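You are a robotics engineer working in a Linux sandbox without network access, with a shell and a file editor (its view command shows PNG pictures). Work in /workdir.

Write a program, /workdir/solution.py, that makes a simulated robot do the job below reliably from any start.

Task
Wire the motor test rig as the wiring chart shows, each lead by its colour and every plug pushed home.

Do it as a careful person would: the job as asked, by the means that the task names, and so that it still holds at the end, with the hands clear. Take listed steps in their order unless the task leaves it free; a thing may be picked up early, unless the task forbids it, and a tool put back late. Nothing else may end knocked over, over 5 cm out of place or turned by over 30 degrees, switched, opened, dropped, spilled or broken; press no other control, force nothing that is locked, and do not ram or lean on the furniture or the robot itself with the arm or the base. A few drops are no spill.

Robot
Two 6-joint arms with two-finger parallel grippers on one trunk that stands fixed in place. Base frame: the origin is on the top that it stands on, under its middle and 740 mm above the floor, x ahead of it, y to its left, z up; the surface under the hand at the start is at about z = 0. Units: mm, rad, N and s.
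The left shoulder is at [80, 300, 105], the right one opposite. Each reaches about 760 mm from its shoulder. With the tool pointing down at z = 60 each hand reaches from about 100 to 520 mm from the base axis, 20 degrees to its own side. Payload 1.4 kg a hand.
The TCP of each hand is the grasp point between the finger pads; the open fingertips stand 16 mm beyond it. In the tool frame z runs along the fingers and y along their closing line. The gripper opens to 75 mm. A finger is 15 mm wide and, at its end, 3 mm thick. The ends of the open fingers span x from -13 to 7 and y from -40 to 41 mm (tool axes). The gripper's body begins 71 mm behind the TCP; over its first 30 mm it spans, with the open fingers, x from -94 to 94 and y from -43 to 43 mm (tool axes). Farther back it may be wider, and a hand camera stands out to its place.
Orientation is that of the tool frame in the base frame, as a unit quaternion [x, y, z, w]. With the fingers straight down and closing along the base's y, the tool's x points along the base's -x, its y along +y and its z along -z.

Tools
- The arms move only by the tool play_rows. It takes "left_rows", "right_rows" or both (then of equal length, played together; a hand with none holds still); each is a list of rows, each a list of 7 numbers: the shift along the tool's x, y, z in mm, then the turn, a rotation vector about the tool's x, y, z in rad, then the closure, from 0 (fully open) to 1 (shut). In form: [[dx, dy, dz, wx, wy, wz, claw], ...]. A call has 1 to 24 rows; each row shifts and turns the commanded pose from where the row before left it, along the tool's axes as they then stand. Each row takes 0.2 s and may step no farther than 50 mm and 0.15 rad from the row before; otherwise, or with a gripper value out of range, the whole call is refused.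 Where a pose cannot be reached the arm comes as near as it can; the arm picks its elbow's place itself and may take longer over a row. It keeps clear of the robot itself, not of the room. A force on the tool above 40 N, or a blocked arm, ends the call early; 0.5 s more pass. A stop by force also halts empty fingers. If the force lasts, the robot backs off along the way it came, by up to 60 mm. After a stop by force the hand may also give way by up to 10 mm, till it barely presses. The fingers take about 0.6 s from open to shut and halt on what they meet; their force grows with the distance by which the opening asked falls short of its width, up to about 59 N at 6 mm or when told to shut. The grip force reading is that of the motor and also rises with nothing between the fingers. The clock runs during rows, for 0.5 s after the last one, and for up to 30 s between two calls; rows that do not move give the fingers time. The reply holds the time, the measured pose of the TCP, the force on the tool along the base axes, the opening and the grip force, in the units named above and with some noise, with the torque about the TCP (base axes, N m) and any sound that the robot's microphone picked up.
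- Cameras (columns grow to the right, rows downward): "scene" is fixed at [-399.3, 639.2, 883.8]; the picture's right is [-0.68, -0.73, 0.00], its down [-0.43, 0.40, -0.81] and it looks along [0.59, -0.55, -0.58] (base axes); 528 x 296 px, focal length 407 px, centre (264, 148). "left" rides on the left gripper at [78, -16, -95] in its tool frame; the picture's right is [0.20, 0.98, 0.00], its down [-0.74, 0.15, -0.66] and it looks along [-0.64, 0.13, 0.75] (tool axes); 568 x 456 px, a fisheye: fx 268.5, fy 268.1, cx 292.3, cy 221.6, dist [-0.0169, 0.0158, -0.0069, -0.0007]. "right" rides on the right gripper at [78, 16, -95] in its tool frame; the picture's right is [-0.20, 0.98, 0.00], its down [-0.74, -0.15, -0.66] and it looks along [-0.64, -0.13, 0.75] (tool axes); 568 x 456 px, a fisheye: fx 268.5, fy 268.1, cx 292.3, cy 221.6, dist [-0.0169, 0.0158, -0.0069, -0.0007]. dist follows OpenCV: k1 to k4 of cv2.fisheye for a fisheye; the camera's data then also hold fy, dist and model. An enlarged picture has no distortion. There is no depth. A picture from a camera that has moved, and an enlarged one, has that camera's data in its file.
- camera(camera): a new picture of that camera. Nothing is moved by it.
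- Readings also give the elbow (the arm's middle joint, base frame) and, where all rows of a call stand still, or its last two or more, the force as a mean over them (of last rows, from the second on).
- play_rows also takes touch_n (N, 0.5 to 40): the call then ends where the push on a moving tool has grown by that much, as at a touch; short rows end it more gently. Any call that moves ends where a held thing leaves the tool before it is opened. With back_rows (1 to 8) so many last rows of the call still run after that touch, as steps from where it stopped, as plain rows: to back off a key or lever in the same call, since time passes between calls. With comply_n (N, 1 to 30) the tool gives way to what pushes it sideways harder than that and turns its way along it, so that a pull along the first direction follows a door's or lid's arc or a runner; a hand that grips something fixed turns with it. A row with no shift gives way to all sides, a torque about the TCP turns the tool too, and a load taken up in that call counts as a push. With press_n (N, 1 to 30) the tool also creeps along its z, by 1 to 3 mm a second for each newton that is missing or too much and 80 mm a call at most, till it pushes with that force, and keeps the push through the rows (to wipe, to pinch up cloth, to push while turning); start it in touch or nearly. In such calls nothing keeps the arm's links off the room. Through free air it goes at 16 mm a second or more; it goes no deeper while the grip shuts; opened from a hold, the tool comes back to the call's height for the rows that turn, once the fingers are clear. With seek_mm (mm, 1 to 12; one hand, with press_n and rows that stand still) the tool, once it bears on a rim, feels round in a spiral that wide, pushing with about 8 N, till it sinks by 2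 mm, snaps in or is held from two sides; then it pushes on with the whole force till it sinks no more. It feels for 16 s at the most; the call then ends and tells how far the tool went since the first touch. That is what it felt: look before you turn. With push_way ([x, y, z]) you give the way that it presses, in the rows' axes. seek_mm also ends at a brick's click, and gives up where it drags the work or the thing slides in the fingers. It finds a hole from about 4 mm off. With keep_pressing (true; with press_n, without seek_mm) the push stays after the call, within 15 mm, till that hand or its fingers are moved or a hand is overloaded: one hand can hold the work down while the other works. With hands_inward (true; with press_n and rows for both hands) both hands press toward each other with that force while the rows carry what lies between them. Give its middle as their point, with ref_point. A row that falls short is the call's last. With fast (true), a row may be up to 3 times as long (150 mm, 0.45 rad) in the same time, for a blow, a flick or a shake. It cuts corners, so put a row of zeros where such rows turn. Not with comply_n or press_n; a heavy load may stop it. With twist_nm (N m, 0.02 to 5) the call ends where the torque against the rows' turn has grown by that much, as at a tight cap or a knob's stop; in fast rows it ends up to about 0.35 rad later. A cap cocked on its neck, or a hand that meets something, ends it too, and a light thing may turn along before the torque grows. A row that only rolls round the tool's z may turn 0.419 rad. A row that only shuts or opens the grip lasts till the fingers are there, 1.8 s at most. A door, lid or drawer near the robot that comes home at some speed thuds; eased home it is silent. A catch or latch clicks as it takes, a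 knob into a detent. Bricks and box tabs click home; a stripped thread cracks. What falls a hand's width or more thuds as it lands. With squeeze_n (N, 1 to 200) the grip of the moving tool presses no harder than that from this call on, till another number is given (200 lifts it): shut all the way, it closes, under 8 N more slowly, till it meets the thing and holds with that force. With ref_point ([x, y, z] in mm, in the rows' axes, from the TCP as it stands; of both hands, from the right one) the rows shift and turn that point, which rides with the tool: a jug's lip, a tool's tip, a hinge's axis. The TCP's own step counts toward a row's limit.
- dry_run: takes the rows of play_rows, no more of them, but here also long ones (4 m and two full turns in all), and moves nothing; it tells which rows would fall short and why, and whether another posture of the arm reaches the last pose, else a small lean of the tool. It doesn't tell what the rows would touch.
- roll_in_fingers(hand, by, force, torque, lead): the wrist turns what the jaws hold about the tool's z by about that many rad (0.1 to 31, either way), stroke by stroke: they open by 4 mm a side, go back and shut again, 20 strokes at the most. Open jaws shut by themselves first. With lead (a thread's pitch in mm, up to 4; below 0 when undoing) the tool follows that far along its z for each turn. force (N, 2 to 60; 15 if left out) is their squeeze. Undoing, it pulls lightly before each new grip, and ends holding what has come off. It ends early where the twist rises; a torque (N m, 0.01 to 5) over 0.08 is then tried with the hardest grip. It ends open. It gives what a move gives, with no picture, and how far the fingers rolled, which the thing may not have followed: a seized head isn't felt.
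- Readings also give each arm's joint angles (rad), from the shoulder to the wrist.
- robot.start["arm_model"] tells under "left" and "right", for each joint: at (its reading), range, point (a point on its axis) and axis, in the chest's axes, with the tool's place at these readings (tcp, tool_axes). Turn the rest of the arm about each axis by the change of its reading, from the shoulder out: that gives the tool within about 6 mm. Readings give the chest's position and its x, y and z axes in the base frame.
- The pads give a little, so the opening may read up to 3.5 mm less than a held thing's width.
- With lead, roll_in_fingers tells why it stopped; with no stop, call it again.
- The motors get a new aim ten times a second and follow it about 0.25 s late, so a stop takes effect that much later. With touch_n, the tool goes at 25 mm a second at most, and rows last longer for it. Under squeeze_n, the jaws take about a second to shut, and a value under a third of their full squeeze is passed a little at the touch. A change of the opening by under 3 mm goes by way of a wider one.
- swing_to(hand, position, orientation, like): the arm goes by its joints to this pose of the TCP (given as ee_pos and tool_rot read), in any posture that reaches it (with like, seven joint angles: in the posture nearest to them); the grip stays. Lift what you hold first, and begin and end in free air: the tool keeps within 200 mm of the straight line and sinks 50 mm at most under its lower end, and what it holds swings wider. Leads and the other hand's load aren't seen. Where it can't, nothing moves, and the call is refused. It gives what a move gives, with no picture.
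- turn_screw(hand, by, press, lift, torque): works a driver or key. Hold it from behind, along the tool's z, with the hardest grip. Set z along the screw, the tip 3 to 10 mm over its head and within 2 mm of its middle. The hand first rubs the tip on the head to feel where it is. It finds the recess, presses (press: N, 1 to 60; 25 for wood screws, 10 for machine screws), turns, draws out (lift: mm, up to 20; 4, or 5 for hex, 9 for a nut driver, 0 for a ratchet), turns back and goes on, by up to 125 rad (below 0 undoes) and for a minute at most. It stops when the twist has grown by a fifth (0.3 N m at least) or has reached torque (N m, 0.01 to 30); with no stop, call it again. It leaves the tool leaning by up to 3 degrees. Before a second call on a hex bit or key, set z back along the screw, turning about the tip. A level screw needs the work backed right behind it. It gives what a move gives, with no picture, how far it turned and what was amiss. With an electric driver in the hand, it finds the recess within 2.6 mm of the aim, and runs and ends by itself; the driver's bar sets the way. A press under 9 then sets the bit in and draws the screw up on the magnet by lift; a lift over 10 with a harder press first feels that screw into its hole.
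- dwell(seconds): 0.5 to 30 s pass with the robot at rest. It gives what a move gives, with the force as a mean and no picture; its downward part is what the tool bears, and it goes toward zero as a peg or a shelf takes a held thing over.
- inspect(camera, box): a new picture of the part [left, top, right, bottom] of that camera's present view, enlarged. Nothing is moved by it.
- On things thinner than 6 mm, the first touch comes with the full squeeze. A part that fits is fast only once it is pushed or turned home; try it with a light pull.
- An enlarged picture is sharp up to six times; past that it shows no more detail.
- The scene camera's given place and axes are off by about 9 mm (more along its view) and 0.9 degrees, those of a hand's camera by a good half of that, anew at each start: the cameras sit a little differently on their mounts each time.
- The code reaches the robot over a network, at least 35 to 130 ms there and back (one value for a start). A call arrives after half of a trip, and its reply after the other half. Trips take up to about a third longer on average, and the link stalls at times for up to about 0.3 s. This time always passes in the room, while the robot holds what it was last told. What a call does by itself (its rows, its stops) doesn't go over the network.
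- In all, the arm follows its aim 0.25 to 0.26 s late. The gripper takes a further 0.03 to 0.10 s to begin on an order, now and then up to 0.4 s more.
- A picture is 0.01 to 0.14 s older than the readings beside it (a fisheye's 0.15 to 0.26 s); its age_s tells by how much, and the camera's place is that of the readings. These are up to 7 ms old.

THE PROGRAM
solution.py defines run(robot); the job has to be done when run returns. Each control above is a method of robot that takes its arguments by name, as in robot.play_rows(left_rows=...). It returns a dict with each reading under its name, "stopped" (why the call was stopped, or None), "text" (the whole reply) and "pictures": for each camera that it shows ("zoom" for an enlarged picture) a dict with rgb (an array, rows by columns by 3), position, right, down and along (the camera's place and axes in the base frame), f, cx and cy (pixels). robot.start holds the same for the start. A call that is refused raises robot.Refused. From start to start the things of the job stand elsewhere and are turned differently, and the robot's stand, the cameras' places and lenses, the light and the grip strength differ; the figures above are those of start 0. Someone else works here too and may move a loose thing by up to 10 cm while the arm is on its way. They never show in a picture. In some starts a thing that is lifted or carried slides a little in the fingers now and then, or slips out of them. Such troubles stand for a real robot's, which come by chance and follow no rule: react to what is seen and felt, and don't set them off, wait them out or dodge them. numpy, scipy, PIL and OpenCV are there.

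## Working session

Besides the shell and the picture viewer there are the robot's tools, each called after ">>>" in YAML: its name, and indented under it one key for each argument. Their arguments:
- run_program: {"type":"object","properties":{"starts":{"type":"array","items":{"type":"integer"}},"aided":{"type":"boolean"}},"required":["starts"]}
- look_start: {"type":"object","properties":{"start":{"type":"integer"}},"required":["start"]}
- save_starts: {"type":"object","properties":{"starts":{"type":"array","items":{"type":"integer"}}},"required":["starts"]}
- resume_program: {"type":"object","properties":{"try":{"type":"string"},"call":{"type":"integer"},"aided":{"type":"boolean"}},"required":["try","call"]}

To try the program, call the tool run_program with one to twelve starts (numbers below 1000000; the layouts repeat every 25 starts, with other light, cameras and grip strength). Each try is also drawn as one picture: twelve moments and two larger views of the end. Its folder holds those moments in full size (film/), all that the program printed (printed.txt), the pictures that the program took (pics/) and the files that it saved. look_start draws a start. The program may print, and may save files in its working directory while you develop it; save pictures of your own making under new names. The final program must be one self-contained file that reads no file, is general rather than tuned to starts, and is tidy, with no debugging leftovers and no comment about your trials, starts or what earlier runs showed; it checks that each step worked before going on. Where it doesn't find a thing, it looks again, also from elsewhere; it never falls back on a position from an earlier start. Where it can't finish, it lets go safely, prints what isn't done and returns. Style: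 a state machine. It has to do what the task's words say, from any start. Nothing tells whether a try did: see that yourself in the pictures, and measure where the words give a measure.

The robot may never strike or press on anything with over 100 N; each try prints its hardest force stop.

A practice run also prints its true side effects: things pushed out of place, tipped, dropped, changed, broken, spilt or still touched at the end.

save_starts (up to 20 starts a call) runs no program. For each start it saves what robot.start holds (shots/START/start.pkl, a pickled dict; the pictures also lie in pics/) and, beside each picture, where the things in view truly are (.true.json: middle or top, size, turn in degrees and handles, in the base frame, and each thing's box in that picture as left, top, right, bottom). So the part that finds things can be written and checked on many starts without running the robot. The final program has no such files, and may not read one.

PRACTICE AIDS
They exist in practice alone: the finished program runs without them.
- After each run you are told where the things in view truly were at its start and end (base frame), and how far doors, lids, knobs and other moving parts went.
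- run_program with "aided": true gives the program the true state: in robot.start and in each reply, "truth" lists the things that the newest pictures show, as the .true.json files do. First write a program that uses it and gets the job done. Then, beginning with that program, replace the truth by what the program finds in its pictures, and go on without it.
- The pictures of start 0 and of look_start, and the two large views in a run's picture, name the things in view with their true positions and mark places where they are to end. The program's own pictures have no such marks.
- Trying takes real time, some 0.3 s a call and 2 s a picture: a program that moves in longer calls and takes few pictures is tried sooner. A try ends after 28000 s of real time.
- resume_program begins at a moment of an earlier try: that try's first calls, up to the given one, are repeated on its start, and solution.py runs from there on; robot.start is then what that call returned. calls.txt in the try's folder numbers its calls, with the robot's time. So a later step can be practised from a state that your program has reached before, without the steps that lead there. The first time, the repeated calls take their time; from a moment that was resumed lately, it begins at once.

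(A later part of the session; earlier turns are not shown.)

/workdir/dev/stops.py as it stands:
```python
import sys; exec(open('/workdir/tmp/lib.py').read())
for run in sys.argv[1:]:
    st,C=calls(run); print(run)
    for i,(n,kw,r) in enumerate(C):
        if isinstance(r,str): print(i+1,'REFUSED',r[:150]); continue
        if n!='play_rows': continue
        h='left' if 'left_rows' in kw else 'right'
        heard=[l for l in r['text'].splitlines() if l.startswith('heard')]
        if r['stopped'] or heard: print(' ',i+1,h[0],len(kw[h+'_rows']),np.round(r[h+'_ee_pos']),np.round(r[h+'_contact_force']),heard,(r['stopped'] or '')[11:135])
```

>>> run_program:
  starts: [103,128,85,87,89,91,93,95,97,99,101,108]

```text
start 103: the program ran to its end; ended at 961 s after 708 calls; force stops 0; side effects: none; picture: runs/024_start103/film.png
truly, at the start (base frame, mm): red lead middle [230.0, 101.0, 3.0]; red plug middle [348.0, 137.0, 6.0], turned -87.0 degrees; red plug middle [352.0, 77.0, 6.0], turned -87.0 degrees; black lead middle [299.0, 179.0, 3.0]; black plug middle [416.0, 197.0, 6.0], turned -86.0 degrees; black plug middle [420.0, 137.0, 6.0], turned -86.0 degrees; orange lead middle [249.0, -8.0, 3.0]; orange plug middle [340.0, 6.0, 6.0], turned -100.0 degrees; orange plug middle [329.0, -53.0, 6.0], turned -100.0 degrees; yellow lead middle [197.0, -332.0, 3.0]; yellow plug middle [311.0, -321.0, 6.0], turned -100.0 degrees; yellow plug middle [301.0, -380.0, 6.0], turned -100.0 degrees; blue lead middle [331.0, -77.0, 6.0]; blue plug middle [416.0, 7.0, 6.0], turned -95.0 degrees; blue plug middle [411.0, -53.0, 6.0], turned -95.0 degrees; green lead middle [272.0, -162.0, 3.0]
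truly, at the end (base frame, mm): red lead middle [337.0, 110.0, 23.0]; red plug middle [434.0, 245.0, 46.0], turned -89.0 degrees; red plug middle [434.0, -21.0, 46.0], turned -90.0 degrees; black lead middle [343.0, 84.0, 26.0]; black plug middle [434.0, 205.0, 46.0], turned -90.0 degrees; black plug middle [434.0, -61.0, 46.0], turned -90.0 degrees; orange lead middle [347.0, 73.0, 30.0]; orange plug middle [430.0, 117.0, 46.0], turned -90.0 degrees; orange plug middle [430.0, 27.0, 46.0], turned -90.0 degrees; yellow lead middle [337.0, -226.0, 23.0]; yellow plug middle [434.0, -127.0, 46.0], turned -90.0 degrees; yellow plug middle [434.0, -325.0, 46.0], turned -90.0 degrees; blue lead middle [349.0, -299.0, 25.0]; blue plug middle [434.0, -167.0, 46.0], turned -90.0 degrees; blue plug middle [434.0, -405.0, 46.0], turned -91.0 degrees; green lead middle [339.0, -282.0, 23.0]

start 128: the program ran to its end; ended at 1398 s after 945 calls; force stops 0; side effects: none; picture: runs/024_start128/film.png
truly, at the start (base frame, mm): red lead middle [230.0, 101.0, 3.0]; red plug middle [348.0, 137.0, 6.0], turned -87.0 degrees; red plug middle [352.0, 77.0, 6.0], turned -87.0 degrees; black lead middle [299.0, 179.0, 3.0]; black plug middle [416.0, 197.0, 6.0], turned -86.0 degrees; black plug middle [420.0, 137.0, 6.0], turned -86.0 degrees; orange lead middle [249.0, -8.0, 3.0]; orange plug middle [340.0, 6.0, 6.0], turned -100.0 degrees; orange plug middle [329.0, -53.0, 6.0], turned -100.0 degrees; yellow lead middle [197.0, -332.0, 3.0]; yellow plug middle [311.0, -321.0, 6.0], turned -100.0 degrees; yellow plug middle [301.0, -380.0, 6.0], turned -100.0 degrees; blue lead middle [331.0, -77.0, 6.0]; blue plug middle [416.0, 7.0, 6.0], turned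 -95.0 degrees; blue plug middle [411.0, -53.0, 6.0], turned -95.0 degrees; green lead middle [272.0, -162.0, 3.0]
truly, at the end (base frame, mm): red lead middle [338.0, 108.0, 23.0]; red plug middle [434.0, 245.0, 46.0], turned -90.0 degrees; red plug middle [434.0, -21.0, 46.0], turned -90.0 degrees; black lead middle [349.0, 68.0, 18.0]; black plug middle [434.0, 214.0, 6.0], turned -30.0 degrees; black plug middle [434.0, -61.0, 46.0], turned -90.0 degrees; orange lead middle [348.0, 72.0, 26.0]; orange plug middle [430.0, 117.0, 46.0], turned -90.0 degrees; orange plug middle [430.0, 27.0, 46.0], turned -90.0 degrees; yellow lead middle [337.0, -228.0, 24.0]; yellow plug middle [434.0, -127.0, 46.0], turned -89.0 degrees; yellow plug middle [434.0, -325.0, 46.0], turned -90.0 degrees; blue lead middle [349.0, -300.0, 24.0]; blue plug middle [434.0, -167.0, 46.0], turned -90.0 degrees; blue plug middle [434.0, -405.0, 46.0], turned -90.0 degrees; green lead middle [339.0, -280.0, 25.0]
Not done: the red plug in supply + was not seen to be home.
Not done: the red plug in controller + was not seen to be home.
Not done: the black lead is not in supply -.
Not done: the black plug in controller - was not seen to be home.
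Not done: the orange plug in tester OUT was not seen to be home.
Not done: the orange plug in controller IN was not seen to be home.
Not done: the yellow plug in controller A was not seen to be home.
Not done: the yellow plug in motor 1 was not seen to be home.
Not done: the blue plug in controller B was not seen to be home.
Not done: the blue plug in motor 3 was not seen to be home.
Not done: the green plug in controller C was not seen to be home.
Not done: the green plug in motor 2 was not seen to be home.

start 85: the program ran to its end; ended at 849 s after 649 calls; force stops 0; side effects: none; picture: runs/024_start85/film.png
truly, at the start (base frame, mm): red lead middle [283.0, 3.0, 3.0]; red plug middle [399.0, 49.0, 6.0], turned -82.0 degrees; red plug middle [407.0, -10.0, 6.0], turned -82.0 degrees; black lead middle [200.0, 124.0, 3.0]; black plug middle [325.0, 125.0, 6.0], turned -104.0 degrees; black plug middle [310.0, 66.0, 6.0], turned -104.0 degrees; orange lead middle [284.0, -101.0, 3.0]; orange plug middle [373.0, -79.0, 6.0], turned -95.0 degrees; orange plug middle [368.0, -138.0, 6.0], turned -95.0 degrees; yellow lead middle [300.0, -507.0, 3.0]; yellow plug middle [407.0, -468.0, 6.0], turned -85.0 degrees; yellow plug middle [412.0, -528.0, 6.0], turned -85.0 degrees; blue lead middle [225.0, -214.0, 3.0]; blue plug middle [341.0, -186.0, 6.0], turned -91.0 degrees; blue plug middle [340.0, -246.0, 6.0], turned -91.0 degrees; green lead middle [268.0, -293.0, 3.0]
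truly, at the end (base frame, mm): red lead middle [339.0, 13.0, 22.0]; red plug middle [434.0, 145.0, 46.0], turned -90.0 degrees; red plug middle [434.0, -121.0, 46.0], turned -91.0 degrees; black lead middle [339.0, -39.0, 25.0]; black plug middle [434.0, 105.0, 46.0], turned -89.0 degrees; black plug middle [433.0, -161.0, 46.0], turned -90.0 degrees; orange lead middle [350.0, -23.0, 24.0]; orange plug middle [430.0, 18.0, 46.0], turned -90.0 degrees; orange plug middle [430.0, -73.0, 46.0], turned -90.0 degrees; yellow lead middle [337.0, -334.0, 24.0]; yellow plug middle [434.0, -227.0, 46.0], turned -89.0 degrees; yellow plug middle [434.0, -425.0, 46.0], turned -90.0 degrees; blue lead middle [337.0, -386.0, 27.0]; blue plug middle [434.0, -267.0, 46.0], turned -90.0 degrees; blue plug middle [434.0, -505.0, 46.0], turned -90.0 degrees; green lead middle [342.0, -373.0, 25.0]

start 87: the program ran to its end; ended at 1145 s after 868 calls; force stops 0; side effects: none; picture: runs/024_start87/film.png
truly, at the start (base frame, mm): red lead middle [291.0, -46.0, 3.0]; red plug middle [393.0, 10.0, 6.0], turned -64.0 degrees; red plug middle [419.0, -44.0, 6.0], turned -64.0 degrees; black lead middle [186.0, 183.0, 3.0]; black plug middle [302.0, 139.0, 6.0], turned -125.0 degrees; black plug middle [267.0, 89.0, 6.0], turned -125.0 degrees; orange lead middle [300.0, -142.0, 3.0]; orange plug middle [357.0, -71.0, 6.0], turned -58.0 degrees; orange plug middle [389.0, -122.0, 6.0], turned -58.0 degrees; yellow lead middle [294.0, -504.0, 3.0]; yellow plug middle [406.0, -478.0, 6.0], turned -92.0 degrees; yellow plug middle [403.0, -538.0, 6.0], turned -92.0 degrees; blue lead middle [292.0, -218.0, 3.0]; blue plug middle [407.0, -175.0, 6.0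], turned -91.0 degrees; blue plug middle [406.0, -235.0, 6.0], turned -90.0 degrees; green lead middle [264.0, -311.0, 3.0]
truly, at the end (base frame, mm): red lead middle [339.0, 19.0, 23.0]; red plug middle [434.0, 145.0, 46.0], turned -89.0 degrees; red plug middle [434.0, -121.0, 46.0], turned -91.0 degrees; black lead middle [337.0, -27.0, 25.0]; black plug middle [434.0, 105.0, 46.0], turned -89.0 degrees; black plug middle [434.0, -161.0, 46.0], turned -91.0 degrees; orange lead middle [349.0, -26.0, 26.0]; orange plug middle [430.0, 18.0, 46.0], turned -90.0 degrees; orange plug middle [430.0, -73.0, 46.0], turned -90.0 degrees; yellow lead middle [345.0, -340.0, 23.0]; yellow plug middle [434.0, -227.0, 46.0], turned -90.0 degrees; yellow plug middle [434.0, -425.0, 46.0], turned -90.0 degrees; blue lead middle [367.0, -389.0, 32.0]; blue plug middle [434.0, -267.0, 46.0], turned 91.0 degrees; blue plug middle [434.0, -505.0, 46.0], turned 89.0 degrees; green lead middle [356.0, -377.0, 29.0]

start 89: the program ran to its end; ended at 800 s after 617 calls; force stops 0; side effects: none; picture: runs/024_start89/film.png
truly, at the start (base frame, mm): red lead middle [222.0, 100.0, 3.0]; red plug middle [345.0, 81.0, 6.0], turned -113.0 degrees; red plug middle [321.0, 25.0, 6.0], turned -113.0 degrees; black lead middle [279.0, 196.0, 3.0]; black plug middle [398.0, 231.0, 6.0], turned -87.0 degrees; black plug middle [401.0, 171.0, 6.0], turned -87.0 degrees; orange lead middle [331.0, -53.0, 3.0]; orange plug middle [417.0, -23.0, 6.0], turned -90.0 degrees; orange plug middle [417.0, -83.0, 6.0], turned -90.0 degrees; yellow lead middle [215.0, -395.0, 3.0]; yellow plug middle [322.0, -354.0, 6.0], turned -84.0 degrees; yellow plug middle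 [328.0, -413.0, 6.0], turned -84.0 degrees; blue lead middle [250.0, -102.0, 3.0]; blue plug middle [365.0, -137.0, 6.0], turned -122.0 degrees; blue plug middle [333.0, -188.0, 6.0], turned -122.0 degrees; green lead middle [275.0, -277.0, 3.0]
truly, at the end (base frame, mm): red lead middle [340.0, 57.0, 24.0]; red plug middle [434.0, 195.0, 46.0], turned -90.0 degrees; red plug middle [434.0, -71.0, 46.0], turned -90.0 degrees; black lead middle [340.0, 30.0, 24.0]; black plug middle [434.0, 155.0, 46.0], turned -90.0 degrees; black plug middle [434.0, -111.0, 46.0], turned -90.0 degrees; orange lead middle [350.0, 21.0, 24.0]; orange plug middle [430.0, 68.0, 46.0], turned -90.0 degrees; orange plug middle [430.0, -23.0, 46.0], turned -90.0 degrees; yellow lead middle [337.0, -285.0, 26.0]; yellow plug middle [434.0, -177.0, 46.0], turned -90.0 degrees; yellow plug middle [434.0, -375.0, 46.0], turned -90.0 degrees; blue lead middle [341.0, -318.0, 28.0]; blue plug middle [434.0, -217.0, 46.0], turned -90.0 degrees; blue plug middle [434.0, -455.0, 46.0], turned -91.0 degrees; green lead middle [344.0, -319.0, 22.0]

start 91: the program ran to its end; ended at 1016 s after 777 calls; force stops 0; side effects: none; picture: runs/024_start91/film.png
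truly, at the start (base frame, mm): red lead middle [265.0, 41.0, 3.0]; red plug middle [381.0, 86.0, 6.0], turned -83.0 degrees; red plug middle [389.0, 26.0, 6.0], turned -83.0 degrees; black lead middle [261.0, 129.0, 3.0]; black plug middle [373.0, 183.0, 6.0], turned -78.0 degrees; black plug middle [385.0, 124.0, 6.0], turned -78.0 degrees; orange lead middle [250.0, -35.0, 3.0]; orange plug middle [341.0, -20.0, 6.0], turned -100.0 degrees; orange plug middle [330.0, -79.0, 6.0], turned -100.0 degrees; yellow lead middle [257.0, -390.0, 3.0]; yellow plug middle [365.0, -352.0, 6.0], turned -86.0 degrees; yellow plug middle [370.0, -412.0, 6.0], turned -86.0 degrees; blue lead middle [289.0, -172.0, 3.0]; blue plug middle [405.0, -143.0, 6.0], turned -91.0 degrees; blue plug middle [404.0, -203.0, 6.0], turned -91.0 degrees; green lead middle [250.0, -284.0, 3.0]
truly, at the end (base frame, mm): red lead middle [339.0, 57.0, 22.0]; red plug middle [434.0, 195.0, 46.0], turned -90.0 degrees; red plug middle [434.0, -71.0, 46.0], turned -90.0 degrees; black lead middle [352.0, 23.0, 30.0]; black plug middle [434.0, -111.0, 46.0], turned -91.0 degrees; black plug middle [434.0, 155.0, 46.0], turned -89.0 degrees; orange lead middle [352.0, 11.0, 29.0]; orange plug middle [430.0, 68.0, 46.0], turned -90.0 degrees; orange plug middle [430.0, -23.0, 46.0], turned -90.0 degrees; yellow lead middle [340.0, -288.0, 24.0]; yellow plug middle [434.0, -177.0, 46.0], turned -90.0 degrees; yellow plug middle [434.0, -375.0, 46.0], turned -90.0 degrees; blue lead middle [343.0, -342.0, 27.0]; blue plug middle [434.0, -217.0, 46.0], turned -89.0 degrees; blue plug middle [434.0, -455.0, 46.0], turned -90.0 degrees; green lead middle [343.0, -323.0, 23.0]

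start 93: the program ran to its end; ended at 1059 s after 752 calls; force stops 0; side effects: none; picture: runs/024_start93/film.png
truly, at the start (base frame, mm): red lead middle [267.0, 124.0, 3.0]; red plug middle [391.0, 133.0, 6.0], turned -100.0 degrees; red plug middle [380.0, 74.0, 6.0], turned -100.0 degrees; black lead middle [206.0, 211.0, 3.0]; black plug middle [320.0, 262.0, 6.0], turned -80.0 degrees; black plug middle [330.0, 203.0, 6.0], turned -80.0 degrees; orange lead middle [264.0, -14.0, 3.0]; orange plug middle [348.0, 14.0, 6.0], turned -90.0 degrees; orange plug middle [353.0, -44.0, 6.0], turned -95.0 degrees; yellow lead middle [262.0, -410.0, 3.0]; yellow plug middle [363.0, -355.0, 6.0], turned -77.0 degrees; yellow plug middle [377.0, -414.0, 6.0], turned -77.0 degrees; blue lead middle [248.0, -92.0, 3.0]; blue plug middle [366.0, -90.0, 6.0], turned -108.0 degrees; blue plug middle [354.0, -151.0, 6.0], turned -104.0 degrees; green lead middle [253.0, -288.0, 3.0]
truly, at the end (base frame, mm): red lead middle [340.0, 109.0, 21.0]; red plug middle [434.0, 245.0, 46.0], turned -90.0 degrees; red plug middle [434.0, -21.0, 46.0], turned -91.0 degrees; black lead middle [337.0, 71.0, 23.0]; black plug middle [434.0, 205.0, 46.0], turned -89.0 degrees; black plug middle [434.0, -61.0, 46.0], turned -90.0 degrees; orange lead middle [349.0, 74.0, 25.0]; orange plug middle [430.0, 117.0, 46.0], turned -90.0 degrees; orange plug middle [430.0, 27.0, 46.0], turned -90.0 degrees; yellow lead middle [342.0, -240.0, 22.0]; yellow plug middle [434.0, -127.0, 46.0], turned -90.0 degrees; yellow plug middle [434.0, -325.0, 46.0], turned -90.0 degrees; blue lead middle [338.0, -284.0, 24.0]; blue plug middle [434.0, -167.0, 46.0], turned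 -90.0 degrees; blue plug middle [434.0, -405.0, 46.0], turned -90.0 degrees; green lead middle [340.0, -277.0, 26.0]

start 95: the program ran to its end; ended at 912 s after 669 calls; force stops 1, the hardest at 48 N; side effects: none; picture: runs/024_start95/film.png
truly, at the start (base frame, mm): red lead middle [208.0, 38.0, 3.0]; red plug middle [331.0, 19.0, 6.0], turned -113.0 degrees; red plug middle [308.0, -36.0, 6.0], turned -113.0 degrees; black lead middle [243.0, 176.0, 3.0]; black plug middle [367.0, 191.0, 6.0], turned -97.0 degrees; black plug middle [359.0, 132.0, 6.0], turned -97.0 degrees; orange lead middle [319.0, -100.0, 3.0]; orange plug middle [410.0, -92.0, 6.0], turned -104.0 degrees; orange plug middle [396.0, -150.0, 6.0], turned -104.0 degrees; yellow lead middle [242.0, -375.0, 4.0]; yellow plug middle [348.0, -411.0, 6.0], turned -122.0 degrees; yellow plug middle [322.0, -458.0, 6.0], turned -125.0 degrees; blue lead middle [254.0, -268.0, 3.0]; blue plug middle [362.0, -215.0, 6.0], turned -78.0 degrees; blue plug middle [373.0, -274.0, 6.0], turned -78.0 degrees; green lead middle [196.0, -314.0, 4.0]
truly, at the end (base frame, mm): red lead middle [338.0, 17.0, 24.0]; red plug middle [434.0, 145.0, 46.0], turned -90.0 degrees; red plug middle [433.0, -121.0, 46.0], turned -91.0 degrees; black lead middle [339.0, -33.0, 26.0]; black plug middle [434.0, 105.0, 46.0], turned -90.0 degrees; black plug middle [434.0, -161.0, 46.0], turned -90.0 degrees; orange lead middle [349.0, -22.0, 25.0]; orange plug middle [430.0, 18.0, 46.0], turned -90.0 degrees; orange plug middle [430.0, -73.0, 46.0], turned -90.0 degrees; yellow lead middle [354.0, -347.0, 27.0]; yellow plug middle [434.0, -227.0, 46.0], turned -89.0 degrees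; yellow plug middle [434.0, -425.0, 46.0], turned -90.0 degrees; blue lead middle [351.0, -381.0, 28.0]; blue plug middle [434.0, -267.0, 46.0], turned -90.0 degrees; blue plug middle [434.0, -505.0, 46.0], turned -91.0 degrees; green lead middle [340.0, -383.0, 24.0]

start 97: the program ran to its end; ended at 802 s after 607 calls; force stops 0; side effects: none; picture: runs/024_start97/film.png
truly, at the start (base frame, mm): red lead middle [257.0, 106.0, 3.0]; red plug middle [361.0, 175.0, 6.0], turned -71.0 degrees; red plug middle [381.0, 118.0, 6.0], turned -71.0 degrees; black lead middle [236.0, 296.0, 3.0]; black plug middle [360.0, 283.0, 6.0], turned -110.0 degrees; black plug middle [339.0, 227.0, 6.0], turned -110.0 degrees; orange lead middle [265.0, 12.0, 3.0]; orange plug middle [336.0, 70.0, 6.0], turned -70.0 degrees; orange plug middle [356.0, 13.0, 6.0], turned -70.0 degrees; yellow lead middle [266.0, -270.0, 3.0]; yellow plug middle [383.0, -304.0, 6.0], turned -120.0 degrees; yellow plug middle [337.0, -350.0, 6.0], turned -116.0 degrees; blue lead middle [253.0, -86.0, 3.0]; blue plug middle [359.0, -32.0, 6.0], turned -78.0 degrees; blue plug middle [372.0, -91.0, 6.0], turned -78.0 degrees; green lead middle [278.0, -248.0, 6.0]
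truly, at the end (base frame, mm): red lead middle [339.0, 155.0, 22.0]; red plug middle [434.0, 295.0, 46.0], turned -89.0 degrees; red plug middle [434.0, 29.0, 46.0], turned -90.0 degrees; black lead middle [339.0, 128.0, 25.0]; black plug middle [434.0, 255.0, 46.0], turned -90.0 degrees; black plug middle [434.0, -11.0, 46.0], turned -90.0 degrees; orange lead middle [347.0, 123.0, 31.0]; orange plug middle [430.0, 167.0, 46.0], turned -90.0 degrees; orange plug middle [430.0, 77.0, 46.0], turned -90.0 degrees; yellow lead middle [342.0, -189.0, 27.0]; yellow plug middle [434.0, -77.0, 46.0], turned -90.0 degrees; yellow plug middle [434.0, -275.0, 46.0], turned -90.0 degrees; blue lead middle [338.0, -231.0, 23.0]; blue plug middle [434.0, -117.0, 46.0], turned -90.0 degrees; blue plug middle [434.0, -355.0, 46.0], turned -90.0 degrees; green lead middle [357.0, -238.0, 27.0]

start 99: the program ran to its end; ended at 930 s after 730 calls; force stops 0; side effects: none; picture: runs/024_start99/film.png
truly, at the start (base frame, mm): red lead middle [226.0, 26.0, 3.0]; red plug middle [349.0, 37.0, 6.0], turned -99.0 degrees; red plug middle [340.0, -22.0, 6.0], turned -99.0 degrees; black lead middle [286.0, 167.0, 3.0]; black plug middle [406.0, 201.0, 6.0], turned -88.0 degrees; black plug middle [408.0, 141.0, 6.0], turned -88.0 degrees; orange lead middle [263.0, -84.0, 3.0]; orange plug middle [355.0, -87.0, 6.0], turned -111.0 degrees; orange plug middle [333.0, -143.0, 6.0], turned -111.0 degrees; yellow lead middle [289.0, -457.0, 3.0]; yellow plug middle [403.0, -464.0, 6.0], turned -109.0 degrees; yellow plug middle [384.0, -521.0, 6.0], turned -109.0 degrees; blue lead middle [293.0, -205.0, 3.0]; blue plug middle [399.0, -153.0, 6.0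], turned -80.0 degrees; blue plug middle [409.0, -212.0, 6.0], turned -80.0 degrees; green lead middle [187.0, -237.0, 3.0]
truly, at the end (base frame, mm): red lead middle [340.0, 5.0, 25.0]; red plug middle [434.0, 145.0, 46.0], turned -90.0 degrees; red plug middle [434.0, -121.0, 46.0], turned -90.0 degrees; black lead middle [337.0, -24.0, 24.0]; black plug middle [434.0, 105.0, 46.0], turned -90.0 degrees; black plug middle [434.0, -161.0, 46.0], turned -91.0 degrees; orange lead middle [350.0, -23.0, 24.0]; orange plug middle [430.0, 18.0, 46.0], turned -90.0 degrees; orange plug middle [430.0, -73.0, 46.0], turned -90.0 degrees; yellow lead middle [339.0, -335.0, 24.0]; yellow plug middle [434.0, -227.0, 46.0], turned -90.0 degrees; yellow plug middle [434.0, -425.0, 46.0], turned -90.0 degrees; blue lead middle [340.0, -374.0, 24.0]; blue plug middle [434.0, -267.0, 46.0], turned -90.0 degrees; green lead middle [337.0, -387.0, 26.0]; green plug middle [434.0, -307.0, 46.0], turned -90.0 degrees

start 101: the program ran to its end; ended at 1248 s after 935 calls; force stops 1, the hardest at 44 N; side effects: none; picture: runs/024_start101/film.png
truly, at the start (base frame, mm): red lead middle [262.0, 30.0, 4.0]; red plug middle [377.0, 59.0, 6.0], turned 108.0 degrees; red plug middle [375.0, 3.0, 6.0], turned 72.0 degrees; black lead middle [225.0, 147.0, 3.0]; black plug middle [348.0, 162.0, 6.0], turned -97.0 degrees; black plug middle [341.0, 102.0, 6.0], turned -97.0 degrees; orange lead middle [331.0, -61.0, 3.0]; orange plug middle [415.0, -90.0, 6.0], turned -131.0 degrees; orange plug middle [382.0, -141.0, 6.0], turned -128.0 degrees; yellow lead middle [310.0, -431.0, 4.0]; yellow plug middle [421.0, -405.0, 6.0], turned -92.0 degrees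; yellow plug middle [421.0, -465.0, 6.0], turned -91.0 degrees; blue lead middle [242.0, -289.0, 3.0]; blue plug middle [339.0, -217.0, 6.0], turned -66.0 degrees; blue plug middle [358.0, -273.0, 6.0], turned -69.0 degrees; green lead middle [245.0, -373.0, 3.0]
truly, at the end (base frame, mm): red lead middle [363.0, 11.0, 31.0]; red plug middle [434.0, 145.0, 46.0], turned 91.0 degrees; red plug middle [434.0, -121.0, 46.0], turned 90.0 degrees; black lead middle [338.0, -32.0, 24.0]; black plug middle [434.0, 105.0, 46.0], turned -90.0 degrees; black plug middle [434.0, -161.0, 46.0], turned -90.0 degrees; orange lead middle [348.0, -19.0, 28.0]; orange plug middle [430.0, 17.0, 46.0], turned -90.0 degrees; orange plug middle [430.0, -73.0, 46.0], turned -90.0 degrees; yellow lead middle [359.0, -331.0, 27.0]; yellow plug middle [434.0, -227.0, 46.0], turned -91.0 degrees; yellow plug middle [434.0, -425.0, 46.0], turned -90.0 degrees; blue lead middle [349.0, -388.0, 26.0]; blue plug middle [434.0, -267.0, 46.0], turned -89.0 degrees; blue plug middle [434.0, -505.0, 46.0], turned -90.0 degrees; green lead middle [364.0, -373.0, 33.0]

start 108: the program ran to its end; ended at 943 s after 725 calls; force stops 0; side effects: none; picture: runs/024_start108/film.png
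truly, at the start (base frame, mm): red lead middle [224.0, 123.0, 3.0]; red plug middle [347.0, 102.0, 6.0], turned -115.0 degrees; red plug middle [321.0, 47.0, 6.0], turned -115.0 degrees; black lead middle [253.0, 200.0, 3.0]; black plug middle [377.0, 203.0, 6.0], turned -101.0 degrees; black plug middle [365.0, 144.0, 6.0], turned -101.0 degrees; orange lead middle [294.0, -60.0, 3.0]; orange plug middle [381.0, -30.0, 6.0], turned -90.0 degrees; orange plug middle [380.0, -90.0, 6.0], turned -90.0 degrees; yellow lead middle [289.0, -435.0, 3.0]; yellow plug middle [382.0, -368.0, 6.0], turned -70.0 degrees; yellow plug middle [403.0, -425.0, 6.0], turned -70.0 degrees; blue lead middle [292.0, -186.0, 3.0]; blue plug middle [400.0, -133.0, 6.0], turned -79.0 degrees; blue plug middle [409.0, -193.0, 6.0], turned -78.0 degrees; green lead middle [205.0, -235.0, 4.0]
truly, at the end (base frame, mm): red lead middle [338.0, 57.0, 21.0]; red plug middle [433.0, 195.0, 46.0], turned -89.0 degrees; red plug middle [434.0, -71.0, 46.0], turned -90.0 degrees; black lead middle [341.0, 32.0, 27.0]; black plug middle [434.0, 155.0, 46.0], turned -90.0 degrees; black plug middle [434.0, -111.0, 46.0], turned -90.0 degrees; orange lead middle [349.0, 17.0, 25.0]; orange plug middle [430.0, 67.0, 46.0], turned -90.0 degrees; orange plug middle [430.0, -23.0, 46.0], turned -90.0 degrees; yellow lead middle [338.0, -277.0, 23.0]; yellow plug middle [434.0, -177.0, 46.0], turned -90.0 degrees; yellow plug middle [434.0, -375.0, 46.0], turned -90.0 degrees; blue lead middle [337.0, -336.0, 27.0]; blue plug middle [434.0, -217.0, 46.0], turned -90.0 degrees; blue plug middle [434.0, -455.0, 46.0], turned -90.0 degrees; green lead middle [338.0, -336.0, 23.0]
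```

```bash
cd /workdir; python3 dev/att.py 024_start128 | cut -c1-150; grep -n "" runs/024_start128/notes.txt | tail -150 | grep -v "seen\|crossed\|STATE over\| over " | cut -c1-190 | tail -70
```

```text
== 024_start128
  53 r yel cA   (-124,-568,8) h-10 s-1 0.9 w0@-20  W9.9 push release gap0.1 0.7 
  98 r yel m1   (-137,-627,8) h-77 s1 0.9 w0@-20  W9.9 push release gap0.1 0.7 
 136 r blu N    (-23,-299,6) h-5 s0 0.9 w0*@-20 out14 W9.9 set_down ->(-105,-600) let_go  
 163 r gre m2   (-55,-433,6) h2 s0 0.9 w0@-20  W9.9 push release gap0.1 0.7 
 203 r blu m3   (-108,-613,6) h-55 s-1 0.9 w0@-20  W9.9 push release gap-0.2 0.8 
 268 l red c+   (-82,-167,6) h3 s-1 0.9 w0@-20  W9.9 push release gap-0.2 0.8 
 308 l red s+   (-84,-105,6) h23 s0 0.9 w0@-20  W9.9 push release gap-0.2 0.8 
 348 l ora N    (-94,-242,8) h-11 s-2 0.9 w1*@-18 out21 W10.7 set_down ->(-80,-140) let_go  
 372 l ora cIN  (-114,-300,6) h-45 s0 0.9 w0@-19  W11.0 push release gap0.2 0.8 
 414 l ora tOUT (-62,-122,6) h30 s0 0.9 w0@-19  W11.0 push release gap0.4 0.8 
 452 l bla N    (-12,-107,5) h1 s0 0.9 w8cable*@-60  W1.7 set_down ->(-130,-310) let_go  
 479 r gre cC   (-45,-357,6) h51 s-1 0.9 w0@-20  W9.9 push release gap0.2 0.7 
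 518 r yel cA   (-59,-315,6) h52 s0 0.9 w1@-20  W9.9 push release gap-0.2 0.8 
 557 r bla c-   (-134,-334,6) h-40 s-2 0.9 w1@-20  W9.9 push release gap-0.5 0.7 
 599 r blu cB   (-125,-439,8) h43 s0 0.9 w15@-20  W9.9 push release gap0.1 0.7 
     639 search
     668 search
     698 search
 751 l red s+   (-110,14,6) h51 s0 0.9 w0@-20  W9.9 push release gap0.1 0.8 
     792 search
     821 search
     851 search
 904 l red s+   (-133,-6,6) h50 s0 0.9 w0@-20  W10.1 push release gap-0.1 0.7 
     943 search
646:763 1131s l shut err [-0.36 -0.4  -0.6 ] 9.9 
647:763 1131s l STATE lift red supply + 
648:764 1133s l STATE carry red supply + 
649:765 1136s l STATE check_grip red supply + 
650:767 1136s l in hand [0. 0. 1. 0. 0. 0.] 0.84 9.9 
651:767 1136s l STATE line_up red supply + 
652:770 1139s l miss [ 3.62  1.37 -1.91] [ 0.39  0.02 -0.03] 
653:773 1140s l miss [1.22 0.22 1.3 ] [ 0.18 -0.06 -0.05] 
654:774 1142s l miss [-1.96  0.58  0.07] [-0.27  0.05  0.29] 
655:774 1142s l STATE push red supply + 
656:775 1143s l push 2 short 12.0 [12.02 -0.16  0.16 -0.22  0.05  0.07] [-2.1, 0.0, -1.1] False 
657:776 1145s l push 4 short 9.4 [ 9.36  0.29 -0.19  0.18  0.14 -0.04] [-0.9, -0.2, -1.3] False 
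658:777 1147s l push 7 short 6.6 [ 6.58  0.12 -0.71  0.28  0.03 -0.  ] [-6.4, -0.3, -3.3] False 
659:778 1149s l push 10 short 1.7 [ 1.72  0.37 -0.42  0.33  0.85 -0.1 ] [-4.5, 0.0, 0.0] False 
660:779 1151s l push 13 short -4.3 [-4.31  0.32 -0.98  0.12  1.07 -0.16] [-13.6, 1.6, -5.4] True 
661:780 1152s l pushed [-4.96  0.31 -1.68  0.08  1.2  -0.05] [-9.8, 1.0, -0.8] True 
662:781 1157s l STATE release red supply + 
663:786 1161s l seated supply + [-0.1  0. ] 0.75 66 yaw 0 1.0 
664:786 1161s l STATE look_again red supply + 
669:792 1168s l STATE choose red supply + 
670:792 1168s l options [('s -', 'bla', [-18.0, -46.0], -2.4), (None, 'bla', [-18.0, -46.0], 14.4)] 
671:792 1168s l STATE search red supply + 
683:821 1212s r STATE choose red supply + 
684:821 1212s r options [('s -', 'bla', [-21.0, -48.0], -0.9), (None, 'bla', [-21.0, -48.0], 15.6)] 
685:821 1212s r STATE search red supply + 
698:851 1258s r STATE choose red supply + 
699:851 1258s r options [('s -', 'bla', [-18.0, -48.0], -1.6), (None, 'bla', [-18.0, -48.0], 14.9)] 
700:851 1258s r STATE search red supply + 
712:877 1297s r STATE choose red supply + 
713:877 1297s r options [('s -', 'bla', [-17.0, -46.0], -0.8), (None, 'bla', [-17.0, -46.0], 16.2)] 
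714:877 1297s r STATE unplug black supply + 
715:883 1308s l seated supply + [0.2 0. ] 0.75 71 yaw 0 1.0 
716:889 1315s l took [-0.22 -0.33  0.81 -0.21  0.12  0.06] True 
717:891 1318s l pull 5 [ 3.03 -0.49  2.12 -0.04  0.13 -0.13] {'snap'} 
718:892 1321s l pull 9 [46.4  -7.36 14.44 -1.72 -9.95  0.14] {'pop', 'snap'} 
719:893 1323s l STATE set_down red supply + 
720:893 1323s l spot 2.6 [-130.   -20.     6.2] 0 
721:896 1328s l STATE let_go red supply + 
722:897 1329s l STATE look_again red supply + 
728:904 1338s l STATE choose red supply + 
729:904 1338s l options [('s +', 'red', [-134.0, -7.0], -2.0), ('s -', 'bla', [-3.0, -21.0], -1.0), (None, 'bla', [-3.0, -21.0], 12.5), (None, 'red', [-134.0, -7.0], 17.6)] 
730:904 1338s l   way red supply + left 0.0 True True -2.0 
731:904 1338s l STATE approach red supply + 
732:909 1344s l hover [-132.76   -5.85    5.56] 50 0 0.96 0.94 85 86 [ 1.73 -0.59 -2.35] 
733:909 1344s l way 0.0 True True [-19.78   0.02  -4.7 ] 
734:909 1344s l STATE grasp red supply + 
735:909 1344s l past [0. 0. 0.] out 0 
736:914 1350s l low [2.19 0.04 0.18] 0.82 45 65 err [ 0.78  1.35 -4.03] 
737:916 1353s l shut err [ 1.59 -1.69 -0.52] 10.1 
738:916 1353s l STATE lift red supply + 
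739:917 1355s l STATE carry red supply + 
740:918 1358s l STATE check_grip red supply + 
741:920 1358s l in hand [0.  0.  0.5 0.  0.  0. ] 0.85 10.1 
742:920 1358s l STATE line_up red supply + 
743:923 1361s l miss [4.8  0.99 0.93] [ 0.06 -0.39 -0.09] 
744:924 1362s l miss [-0.17 -0.13 -0.23] [-0.01  0.29  0.14] 
745:924 1362s l STATE push red supply + 
746:925 1364s l push 2 short 9.8 [ 9.85 -0.48 -0.22 -0.08  0.28 -0.12] [-3.0, 0.0, 0.3] False 
747:926 1365s l push 4 short 6.8 [ 6.76 -0.3  -0.    0.16  0.05 -0.16] [-0.2, 0.0, -1.4] False 
748:927 1367s l push 7 short 1.6 [ 1.61  0.17  0.1   0.15  0.72 -0.03] [0.1, -0.1, -0.8] False 
749:928 1369s l push 10 short -1.5 [-1.49 -0.29 -0.17  0.23  0.39 -0.  ] [-8.1, 0.2, 1.5] False 
750:929 1371s l push 13 short -5.2 [-5.18  0.18 -0.87  0.18  0.97 -0.13] [-8.8, -0.1, -3.1] False 
751:930 1373s l push 16 short -7.4 [-7.39  0.39 -1.36  0.1   1.67 -0.14] [-8.8, 0.9, -3.5] True 
752:931 1374s l pushed [-8.17  0.71 -1.71  0.07  1.91 -0.04] [-14.9, 1.7, -1.8] True 
753:932 1380s l STATE release red supply + 
754:937 1384s l seated supply + [0.05 0.  ] 0.74 68 yaw 0 1.0 
755:937 1384s l STATE look_again red supply + 
760:943 1391s l STATE choose red supply + 
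761:943 1391s l options [('s -', 'bla', [-20.0, -46.0], -2.4), (None, 'bla', [-20.0, -46.0], 14.7)] 
762:943 1391s l STATE search red supply + 
```

```bash
cd /workdir; python3 dev/stops.py 024_start95 | cut -c1-250; python3 dev/stops.py 024_start101 | cut -c1-250; python3 dev/att.py 024_start95 024_start101 024_start87 024_start103| cut -c1-150
```

```text
024_start95
  76 r 6 [ 424. -469.   66.] [-11.   1.  -3.] ['heard: snap'] 
  115 r 6 [ 424. -510.   64.] [-15.   2.   0.] ['heard: snap'] 
  155 r 7 [ 425. -266.   66.] [-12.  -1.  -1.] ['heard: snap'] 
  195 r 7 [ 423. -226.   67.] [-9. -0. -1.] ['heard: snap'] 
  269 r 6 [ 426. -428.   66.] [-8. -2. -1.] ['heard: snap'] 
  342 l 6 [426. 147.  57.] [-12.   1.  -4.] ['heard: snap'] 
  383 r 5 [ 425. -117.   68.] [-14.  -3.  -8.] ['heard: snap'] 
  430 l 6 [427. 108.  57.] [-12.   1.  -3.] ['heard: snap'] 
  471 r 5 [ 425. -158.   68.] [-14.  -3.  -5.] ['heard: snap'] 
  513 r 5 [425.  24.  69.] [-8.  5. -2.] ['heard: snap'] 
  542 r 3 [ 319. -296.   30.] [-6. -2. 19.] [] row 2 (right hand): the force on the tool passed its limit at 48 N (the readings are from after the stop); the commanded pos
  580 r 5 [424. -68.  68.] [-15.  -3.  -9.] ['heard: snap'] 
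  621 r 7 [ 420. -308.   68.] [-16.   0.  -3.] ['heard: snap'] 
024_start101
  111 r 6 [ 426. -506.   63.] [-9.  1. -1.] ['heard: snap'] 
  153 r 6 [ 425. -266.   61.] [-11.  -0.  -7.] ['heard: snap'] 
  191 r 6 [ 423. -226.   60.] [-12.  -0.  -1.] ['heard: snap'] 
  236 r 6 [ 424. -425.   62.] [-8.  0. -2.] ['heard: snap'] 
  282 r 6 [ 422. -306.   62.] [-10.   0.  -4.] ['heard: snap'] 
  310 r 8 [ 370. -264.   81.] [3. 0. 0.] ['heard: pop'] 
  351 r 6 [ 425. -466.   62.] [-11.   2.  -2.] ['heard: snap'] 
  383 r 12 [ 382. -266.   60.] [1. 0. 1.] [] row 12 (right hand): the force on the tool passed its limit at 44 N (the readings are from after the stop); the commanded po
  407 r 7 [ 383. -306.   46.] [ 0. -0.  2.] ['heard: pop'] 
  474 r 5 [ 426. -160.   61.] [-14.  -2.  -5.] ['heard: snap'] 
  522 r 5 [426. 105.  62.] [-12.  -5.  -4.] ['heard: snap'] 
  562 r 6 [ 425. -120.   60.] [-6.  1. -0.] ['heard: snap'] 
  606 l 6 [423. 138.  71.] [-13.   0.  -1.] ['heard: snap'] 
  649 r 5 [425.  18.  61.] [-10.   2.  -2.] ['heard: snap'] 
  688 r 5 [426. -72.  60.] [-10.   2.   1.] ['heard: snap'] 
  777 r 6 [ 419. -265.   61.] [-10.  -1.  -4.] ['heard: snap'] 
  843 r 6 [ 420. -305.   62.] [-13.  -1.  -6.] ['heard: snap'] 
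== 024_start95
  49 r gre m2   (-132,-482,6) h4 s-1 0.9 w0@-20  W9.9 push release gap-0.1 0.7 
  91 r blu m3   (-61,-417,6) h12 s-1 0.9 w0@-20 out14 W9.9 push release gap0.1 0.7 
 130 r blu cB   (-72,-355,6) h58 s-1 0.9 w0@-20  W9.9 push release gap-0.1 0.8 
 170 r yel cA   (-77,-575,6) h-8 s-1 0.9 w0@-20  W9.9 push release gap-0.3 0.7 
 210 r ora N    (-37,-299,6) h-14 s0 0.9 w0*@-19  W10.9 set_down ->(-105,-290) let_go  
 242 r yel m1   (-85,-648,6) h-46 s-1 0.9 w4@-20  W9.9 push release gap-0.1 0.7 
 293 l bla N    (-74,-15,6) h-8 s-1 0.9 w0*@-20  W9.9 set_down ->(-55,-170) let_go  
 318 l red s+   (-103,-130,6) h-23 s-1 0.9 w0@-20  W9.9 push release gap0.1 0.7 
 358 r red c+   (-125,-189,6) h-35 s-1 0.9 w1@-20 out23 W9.9 push release gap-0.3 0.8 
 405 l bla s-   (-64,51,5) h27 s0 0.8 w1@-20  W9.9 push release gap-0.7 0.8 
 446 r bla c-   (-70,-165,6) h-25 s-1 0.8 w0@-20  W9.9 push release gap-0.2 0.8 
 486 r ora tOUT (-59,-244,6) h-18 s0 0.8 w8@-19 out31 W10.9 push release gap0.1 0.8 
 528 r gre cC   (-116,-422,6) h59 s-2 0.8 w11@-20 out38 W0.0 give_up_grasp let_go  
 553 r ora cIN  (-101,-299,6) h-63 s1 0.9 w2@-19  W10.9 push release gap0.2 0.8 
 593 r gre cC   (-105,-424,8) h53 s-3 0.7 w14@-20 out39 W9.9 push release gap0.2 0.7 
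     628 inspect
== 024_start101
  51 r ora N    (-53,-295,6) h-39 s1 0.9 w0*@-19  W11.1 set_down ->(-105,-300) let_go  
  83 r blu m3   (-76,-414,6) h21 s-1 0.9 w0@-20  W10.0 push release gap-0.5 0.8 
 126 r blu cB   (-102,-364,6) h69 s-1 0.9 w0@-20  W10.0 push release gap-0.5 0.7 
 166 r yel cA   (-13,-551,6) h-2 s-1 0.9 w1@-20  W10.0 push release gap-0.1 0.7 
 212 r yel m1   (-15,-613,6) h-29 s0 0.9 w11@-20 out39 W10.0 push release gap0.1 0.7 
 251 r gre cC   (-69,-410,6) h3 s-1 0.7 w2@-20 out39 W10.0 push release gap0.1 0.7 
 323 r gre m2   (-84,-371,6) h53 s-2 0.9 w0@-20  W10.0 push release gap-0.1 0.7 
 366 r blu cB   (-27,-472,8) h19 s-30 0.4 w1@-17 out23 W10.5 put_back let_go  STOP@383 s limit at 44 N (the readin
 421 r ora N    (-60,-245,6) h-13 s1 0.9 w0*@-19  W10.8 set_down ->(-105,-180) let_go  
 445 r bla c-   (-92,-44,6) h-7 s0 0.9 w0@-20  W10.0 push release gap-0.5 0.8 
 493 r bla s-   (-98,3,6) h64 s-1 0.9 w0@-20 out7 W10.0 push release gap-0.5 0.8 
 535 r red c+   (-58,-146,6) h-17 s-1 0.9 w0@-20  W10.0 push release gap-0.1 0.7 
 578 l red s+   (-62,-81,6) h55 s0 0.9 w2@-20  W10.0 push release gap-0.3 0.8 
 622 r ora tOUT (-98,-181,6) h14 s0 0.9 w0@-19 out13 W10.8 push release gap0.2 0.8 
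 664 r ora cIN  (-103,-295,6) h-62 s1 0.9 w3@-19  W10.8 push release gap0.1 0.8 
 701 r gre cC   (-157,-388,7) h158 s-15 0.9 w9*@-19  W10.0 set_down ->(-155,-410) let_go  
 725 r gre cC   (-171,-408,8) h156 s-9 0.9 w9*@-19  W10.0 set_down ->(-130,-370) let_go  
 749 r blu cB   (-49,-412,6) h65 s-17 0.9 w0@-18  W10.0 push release gap-0.1 0.7 
 790 r gre cC   (-124,-387,7) h151 s-12 0.9 w9*@-19  W10.0 set_down ->(-155,-440) let_go  
 816 r gre cC   (-167,-435,8) h123 s-25 0.9 w9@-18  W10.0 nofit push release gap-0.1 0.7 
     850 inspect
        tester OUT [-1.6 0. ] 0.84 100 yaw 0 1.0
     893 inspect
== 024_start87
  51 r blu N    (-28,-380,6) h-1 s-1 0.9 w0*@-20 out36 W9.7 set_down ->(-80,-570) let_go  
  79 r blu N    (-27,-317,6) h22 s0 0.9 w1*@-20  W9.9 set_down ->(-80,-490) let_go  
 114 l red s+   (-42,-130,6) h26 s0 0.9 w0@-20  W9.9 push release gap-0.2 0.7 
 161 r red c+   (-16,-191,6) h-17 s0 0.9 w3@-20  W9.9 push release gap-0.3 0.8 
 206 r yel cA   (-28,-624,6) h-2 s0 0.9 w1@-20 out33 W9.7 push release gap0.4 0.8 
 256 r yel m1   (-74,-622,6) h-53 s-1 0.9 w0@-20  W9.9 push release gap-0.1 0.7 
 298 r gre N    (-64,-425,6) h28 s-1 0.9 w1*@-20  W9.7 set_down ->(-55,-690) let_go  
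 329 r gre cC   (-98,-361,6) h65 s-1 0.9 w0@-20  W9.9 push release gap-0.2 0.7 
 369 r gre m2   (-64,-688,6) h-52 s-1 0.9 w0@-20  W9.9 push release gap-0.1 0.7 
 408 r blu m3   (-63,-635,6) h-46 s-1 0.9 w12cable*@-41  W1.3 set_down ->(-80,-710) let_go  
 432 r blu m3   (-93,-724,6) h-50 s-1 0.8 w0@-20  W9.9 push release gap-0.1 0.8 
 497 r yel m1   (-65,-504,8) h14 s-3 0.9 w0@-20  W10.4 push release gap-0.2 0.8 
 559 r blu cB   (-11,-600,7) h17 s-21 0.9 w13@-18  W10.4 push release gap-0.2 0.8 
 606 r gre m2   (-210,-569,8) h-135 s0 0.9 w6@-20  W9.9 push release gap-0.3 0.7 
 644 r bla c-   (-170,-62,9) h-36 s-1 0.8 w2@-20  W9.9 push release gap-0.3 0.7 
 689 r bla s-   (-136,-9,8) h71 s-3 0.9 w0@-20 out21 W9.9 push release gap-0.1 0.8 
 728 r ora tOUT (-76,-208,6) h32 s0 0.9 w2@-19 out31 W10.8 push release gap-0.3 0.8 
 771 r ora cIN  (-43,-260,6) h-33 s1 0.9 w14cable*@-80 out66 W1.1 set_down ->(-55,-160) let_go  
 795 r ora cIN  (-43,-191,6) h-13 s0 0.9 w0@-19  W11.0 push release gap0.4 0.8 
     827 inspect
== 024_start103
  53 r yel cA   (-124,-568,8) h-10 s-1 0.9 w0@-20  W9.9 push release gap-0.1 0.7 
  97 r yel m1   (-138,-627,8) h-78 s1 0.9 w0@-20  W9.9 push release gap-0.1 0.8 
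 137 r blu N    (-23,-299,6) h-5 s0 0.9 w0*@-20  W9.9 set_down ->(-55,-510) let_go  
 161 r gre m2   (-55,-433,6) h2 s0 0.9 w0@-20  W9.9 push release gap-0.3 0.7 
 200 r gre cC   (-22,-351,6) h52 s0 0.9 w13cable*@-71 out68 W1.6 set_down ->(-55,-460) let_go  
 224 r blu cB   (-81,-348,8) h15 s0 0.9 w0@-20  W9.9 push release gap-0.5 0.7 
 264 r blu m3   (-31,-524,6) h-27 s-9 0.9 w0@-19  W9.9 push release gap-0.1 0.8 
 303 r red c+   (-81,-166,6) h3 s-1 0.9 w0@-20  W9.9 push release gap-0.2 0.7 
 346 l red s+   (-84,-105,6) h22 s-1 0.9 w0@-20  W9.9 push release gap-0.2 0.7 
 384 l bla c-   (-13,-107,5) h0 s0 0.6 w1@-20  W9.9 push release gap-0.5 0.8 
 439 r ora N    (-103,-300,6) h-10 s1 0.9 w0*@-19  W10.8 set_down ->(-105,-340) let_go  
 466 l ora tOUT (-90,-242,6) h10 s0 0.9 w3@-19 out31 W10.8 push release gap0.1 0.8 
 514 l ora cIN  (-124,-294,6) h-62 s0 0.9 w0@-19  W10.8 push release gap0.2 0.8 
 560 l bla s-   (-9,-39,5) h48 s0 0.8 w14cable*@-80  W1.6 set_down ->(-55,-80) let_go  
 586 l bla s-   (-34,-70,3) h6 s-12 0.9 w0@-19  W9.9 push release gap-0.1 0.8 
 629 r gre cC   (-49,-441,7) h48 s-5 0.9 w2@-19 out39 W9.9 push release gap-0.1 0.7 
     667 inspect
```

```bash
cd /workdir; grep -n "class Scene" -A150 src/c_plug.py | cut -d- -f2- | cut -c1-130
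```

```text
226:class Scene:
    """Where the leads are in space: the cells that no picture shows bare and two show in a lead's colour."""

    CELL, BARE = 2.5, 64
    AXES = np.array([turn(heading * Z) @ turn(-slope * Y) @ X for heading in np.arange(36) * np.pi / 18
                     for slope in np.radians([0, -14, 14, -30, 30, -50, 50])])

    def __init__(self, views, low, high):
        self.views, self.clouds, self.middle = views, {}, (low[1] + high[1]) / 2
        pictures = []
        for view in views:
            masks = (cv2.dilate((view.masks[name] > 0.4).astype(np.uint8), np.ones((3, 3))) for name in TINTS)
            code = sum(mask << k for k, mask in enumerate(masks))
            pictures.append((np.where(code, code, self.BARE) * view.clear).astype(np.uint8))
        layers = []
        for z in np.arange(low[2], high[2], self.CELL):
            cells = np.mgrid[low[0]:high[0]:self.CELL, low[1]:high[1]:self.CELL, z:z + 1].reshape(3, -1).T
            for view, picture in zip(views, pictures):
                cells = cells[picture[view.index(cells)] != self.BARE]
            layers.append(cells)
        cells = np.vstack(layers)
        codes = np.array([picture[view.index(cells)] for view, picture in zip(views, pictures)])
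        for k, colour in enumerate(TINTS):
            votes = (codes >> k & 1).astype(bool)
            cloud, votes = cells[votes.sum(0) > 1], votes[:, votes.sum(0) > 1]
            merit, needed = (40.0 * votes.sum(0) - cloud[:, 2] + 100).astype(np.float32), np.zeros(len(cloud), bool)
            for view, vote in zip(views, votes):  # a cell counts if it is the likeliest cause of some pixel
                best, index = np.zeros(view.clear.shape, np.float32), view.index(cloud)
                np.maximum.at(best, index, merit * vote)
                vote &= ~backdrop(view, cloud, colour)
                needed |= vote & (merit > cv2.dilate(best, np.ones((3, 3)))[index] - 11)
            self.clouds[colour] = cloud[needed & (votes.sum(0) > 1) & (cloud[:, 0] < -6) & (cloud[:, 1] < TRAY_EDGE)]

    def spans(self, y):
        return np.abs(y - self.middle) < 270

    def taken(self, points):
        """How surely some lead is at each of these points: no picture may show it bare."""
        return np.min([view.covered[view.index(points)] for view in self.views], 0)

    def fade(self):
        """Lets go of the pictures, but for where they show leads."""
        for view in self.views:
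            view.image = view.masks = view.bare = None

    def plugs(self, colour, wanted):
        """Scores and poses of what looks like a loose plug of this colour, the best first."""
        shape, cloud, girth = shape_of(colour), self.clouds[colour], 0
        for view in self.views:
            inside = cv2.distanceTransform((view.masks[colour] > 0.5).astype(np.uint8), cv2.DIST_L2, 3)
            width = inside[view.index(cloud)] * np.linalg.norm(cloud - view.camera.p, axis=1) / view.focal[0]
            girth = np.maximum(girth, width * ~backdrop(view, cloud, colour))
        middles = cloud[(girth > 4) & (girth < 11) & ((cloud[:, 0] < -45) | (cloud[:, 2] < 30))]
        if not len(middles):
            return []
        stout, middles = cKDTree(cloud[girth > 3]), middles[::len(middles) // 350 + 1]
        middles, axes = np.repeat(middles, len(self.AXES), 0), np.tile(self.AXES, (len(middles), 1))
        for reach in (-7, 7):
            within = stout.query(middles + reach * axes, distance_upper_bound=2.5)[0] < np.inf
            middles, axes = middles[within], axes[within]
        parts = np.array_split(np.arange(len(middles)), len(middles) // 2000 + 1)
        scores = np.concatenate([likeness(self.views, colour, middles[part], axes[part]) for part in parts])
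        scores, found = scores * (1 - 0.15 * np.abs(axes[:, 2])), []
        while len(found) <= wanted and scores.max(initial=0) > 0.35 and sum(score > 0.75 for score, _ in found) < wanted:
            best = scores.argmax()
            plug, share = settle(self.views, colour, pointing(middles[best] + shape.body / 2 * axes[best], axes[best]))
            middle = plug(-shape.body / 2 * X)
            if all(np.linalg.norm(middle - other(-shape.body / 2 * X)) > 9 for _, other in found):
                score = max(scores[best], *likeness(self.views, colour, middle[None], plug.R.T[:1]))
                found.append((score * (0.5 + 0.5 * share), plug))
            scores[np.linalg.norm(middles - middles[best], axis=1) < 6] = 0
            scores[(np.abs(plug.inv()(middles) + shape.body / 2 * X) < (shape.body, shape.half + 3, 14)).all(1)] = 0
        return sorted(found, key=lambda hit: -hit[0])

    def trace(self, colour, plug, length):
        """Follows the cable from a plug for up to so many mm, in points 5 mm apart."""
        shape, cloud = shape_of(colour), self.clouds[colour]
        line, direction = [plug(-(shape.body + shape.boot) * X)], -plug.R[:, 0]
        while 5 * len(line) < length:
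            offsets = (cloud - line[-1]) * (1, 1, 0.7)
            distance = np.linalg.norm(offsets, axis=1)
            ahead = offsets @ direction / np.maximum(distance, 1e-6)
            for reach, cone in ((13, 0.6), (26, 0.75), (48, 0.8)):
                near = (distance > 5) & (distance < reach) & (ahead > cone)
                if near.sum() > 2:
                    break
            else:
                break
            pull = np.exp((ahead[near] - 1) / 0.15) @ unit(cloud[near] - line[-1])
            direction = unit(0.25 * direction + unit(pull))
            line.append(line[-1] + 5 * direction)
        return np.array(line)
```

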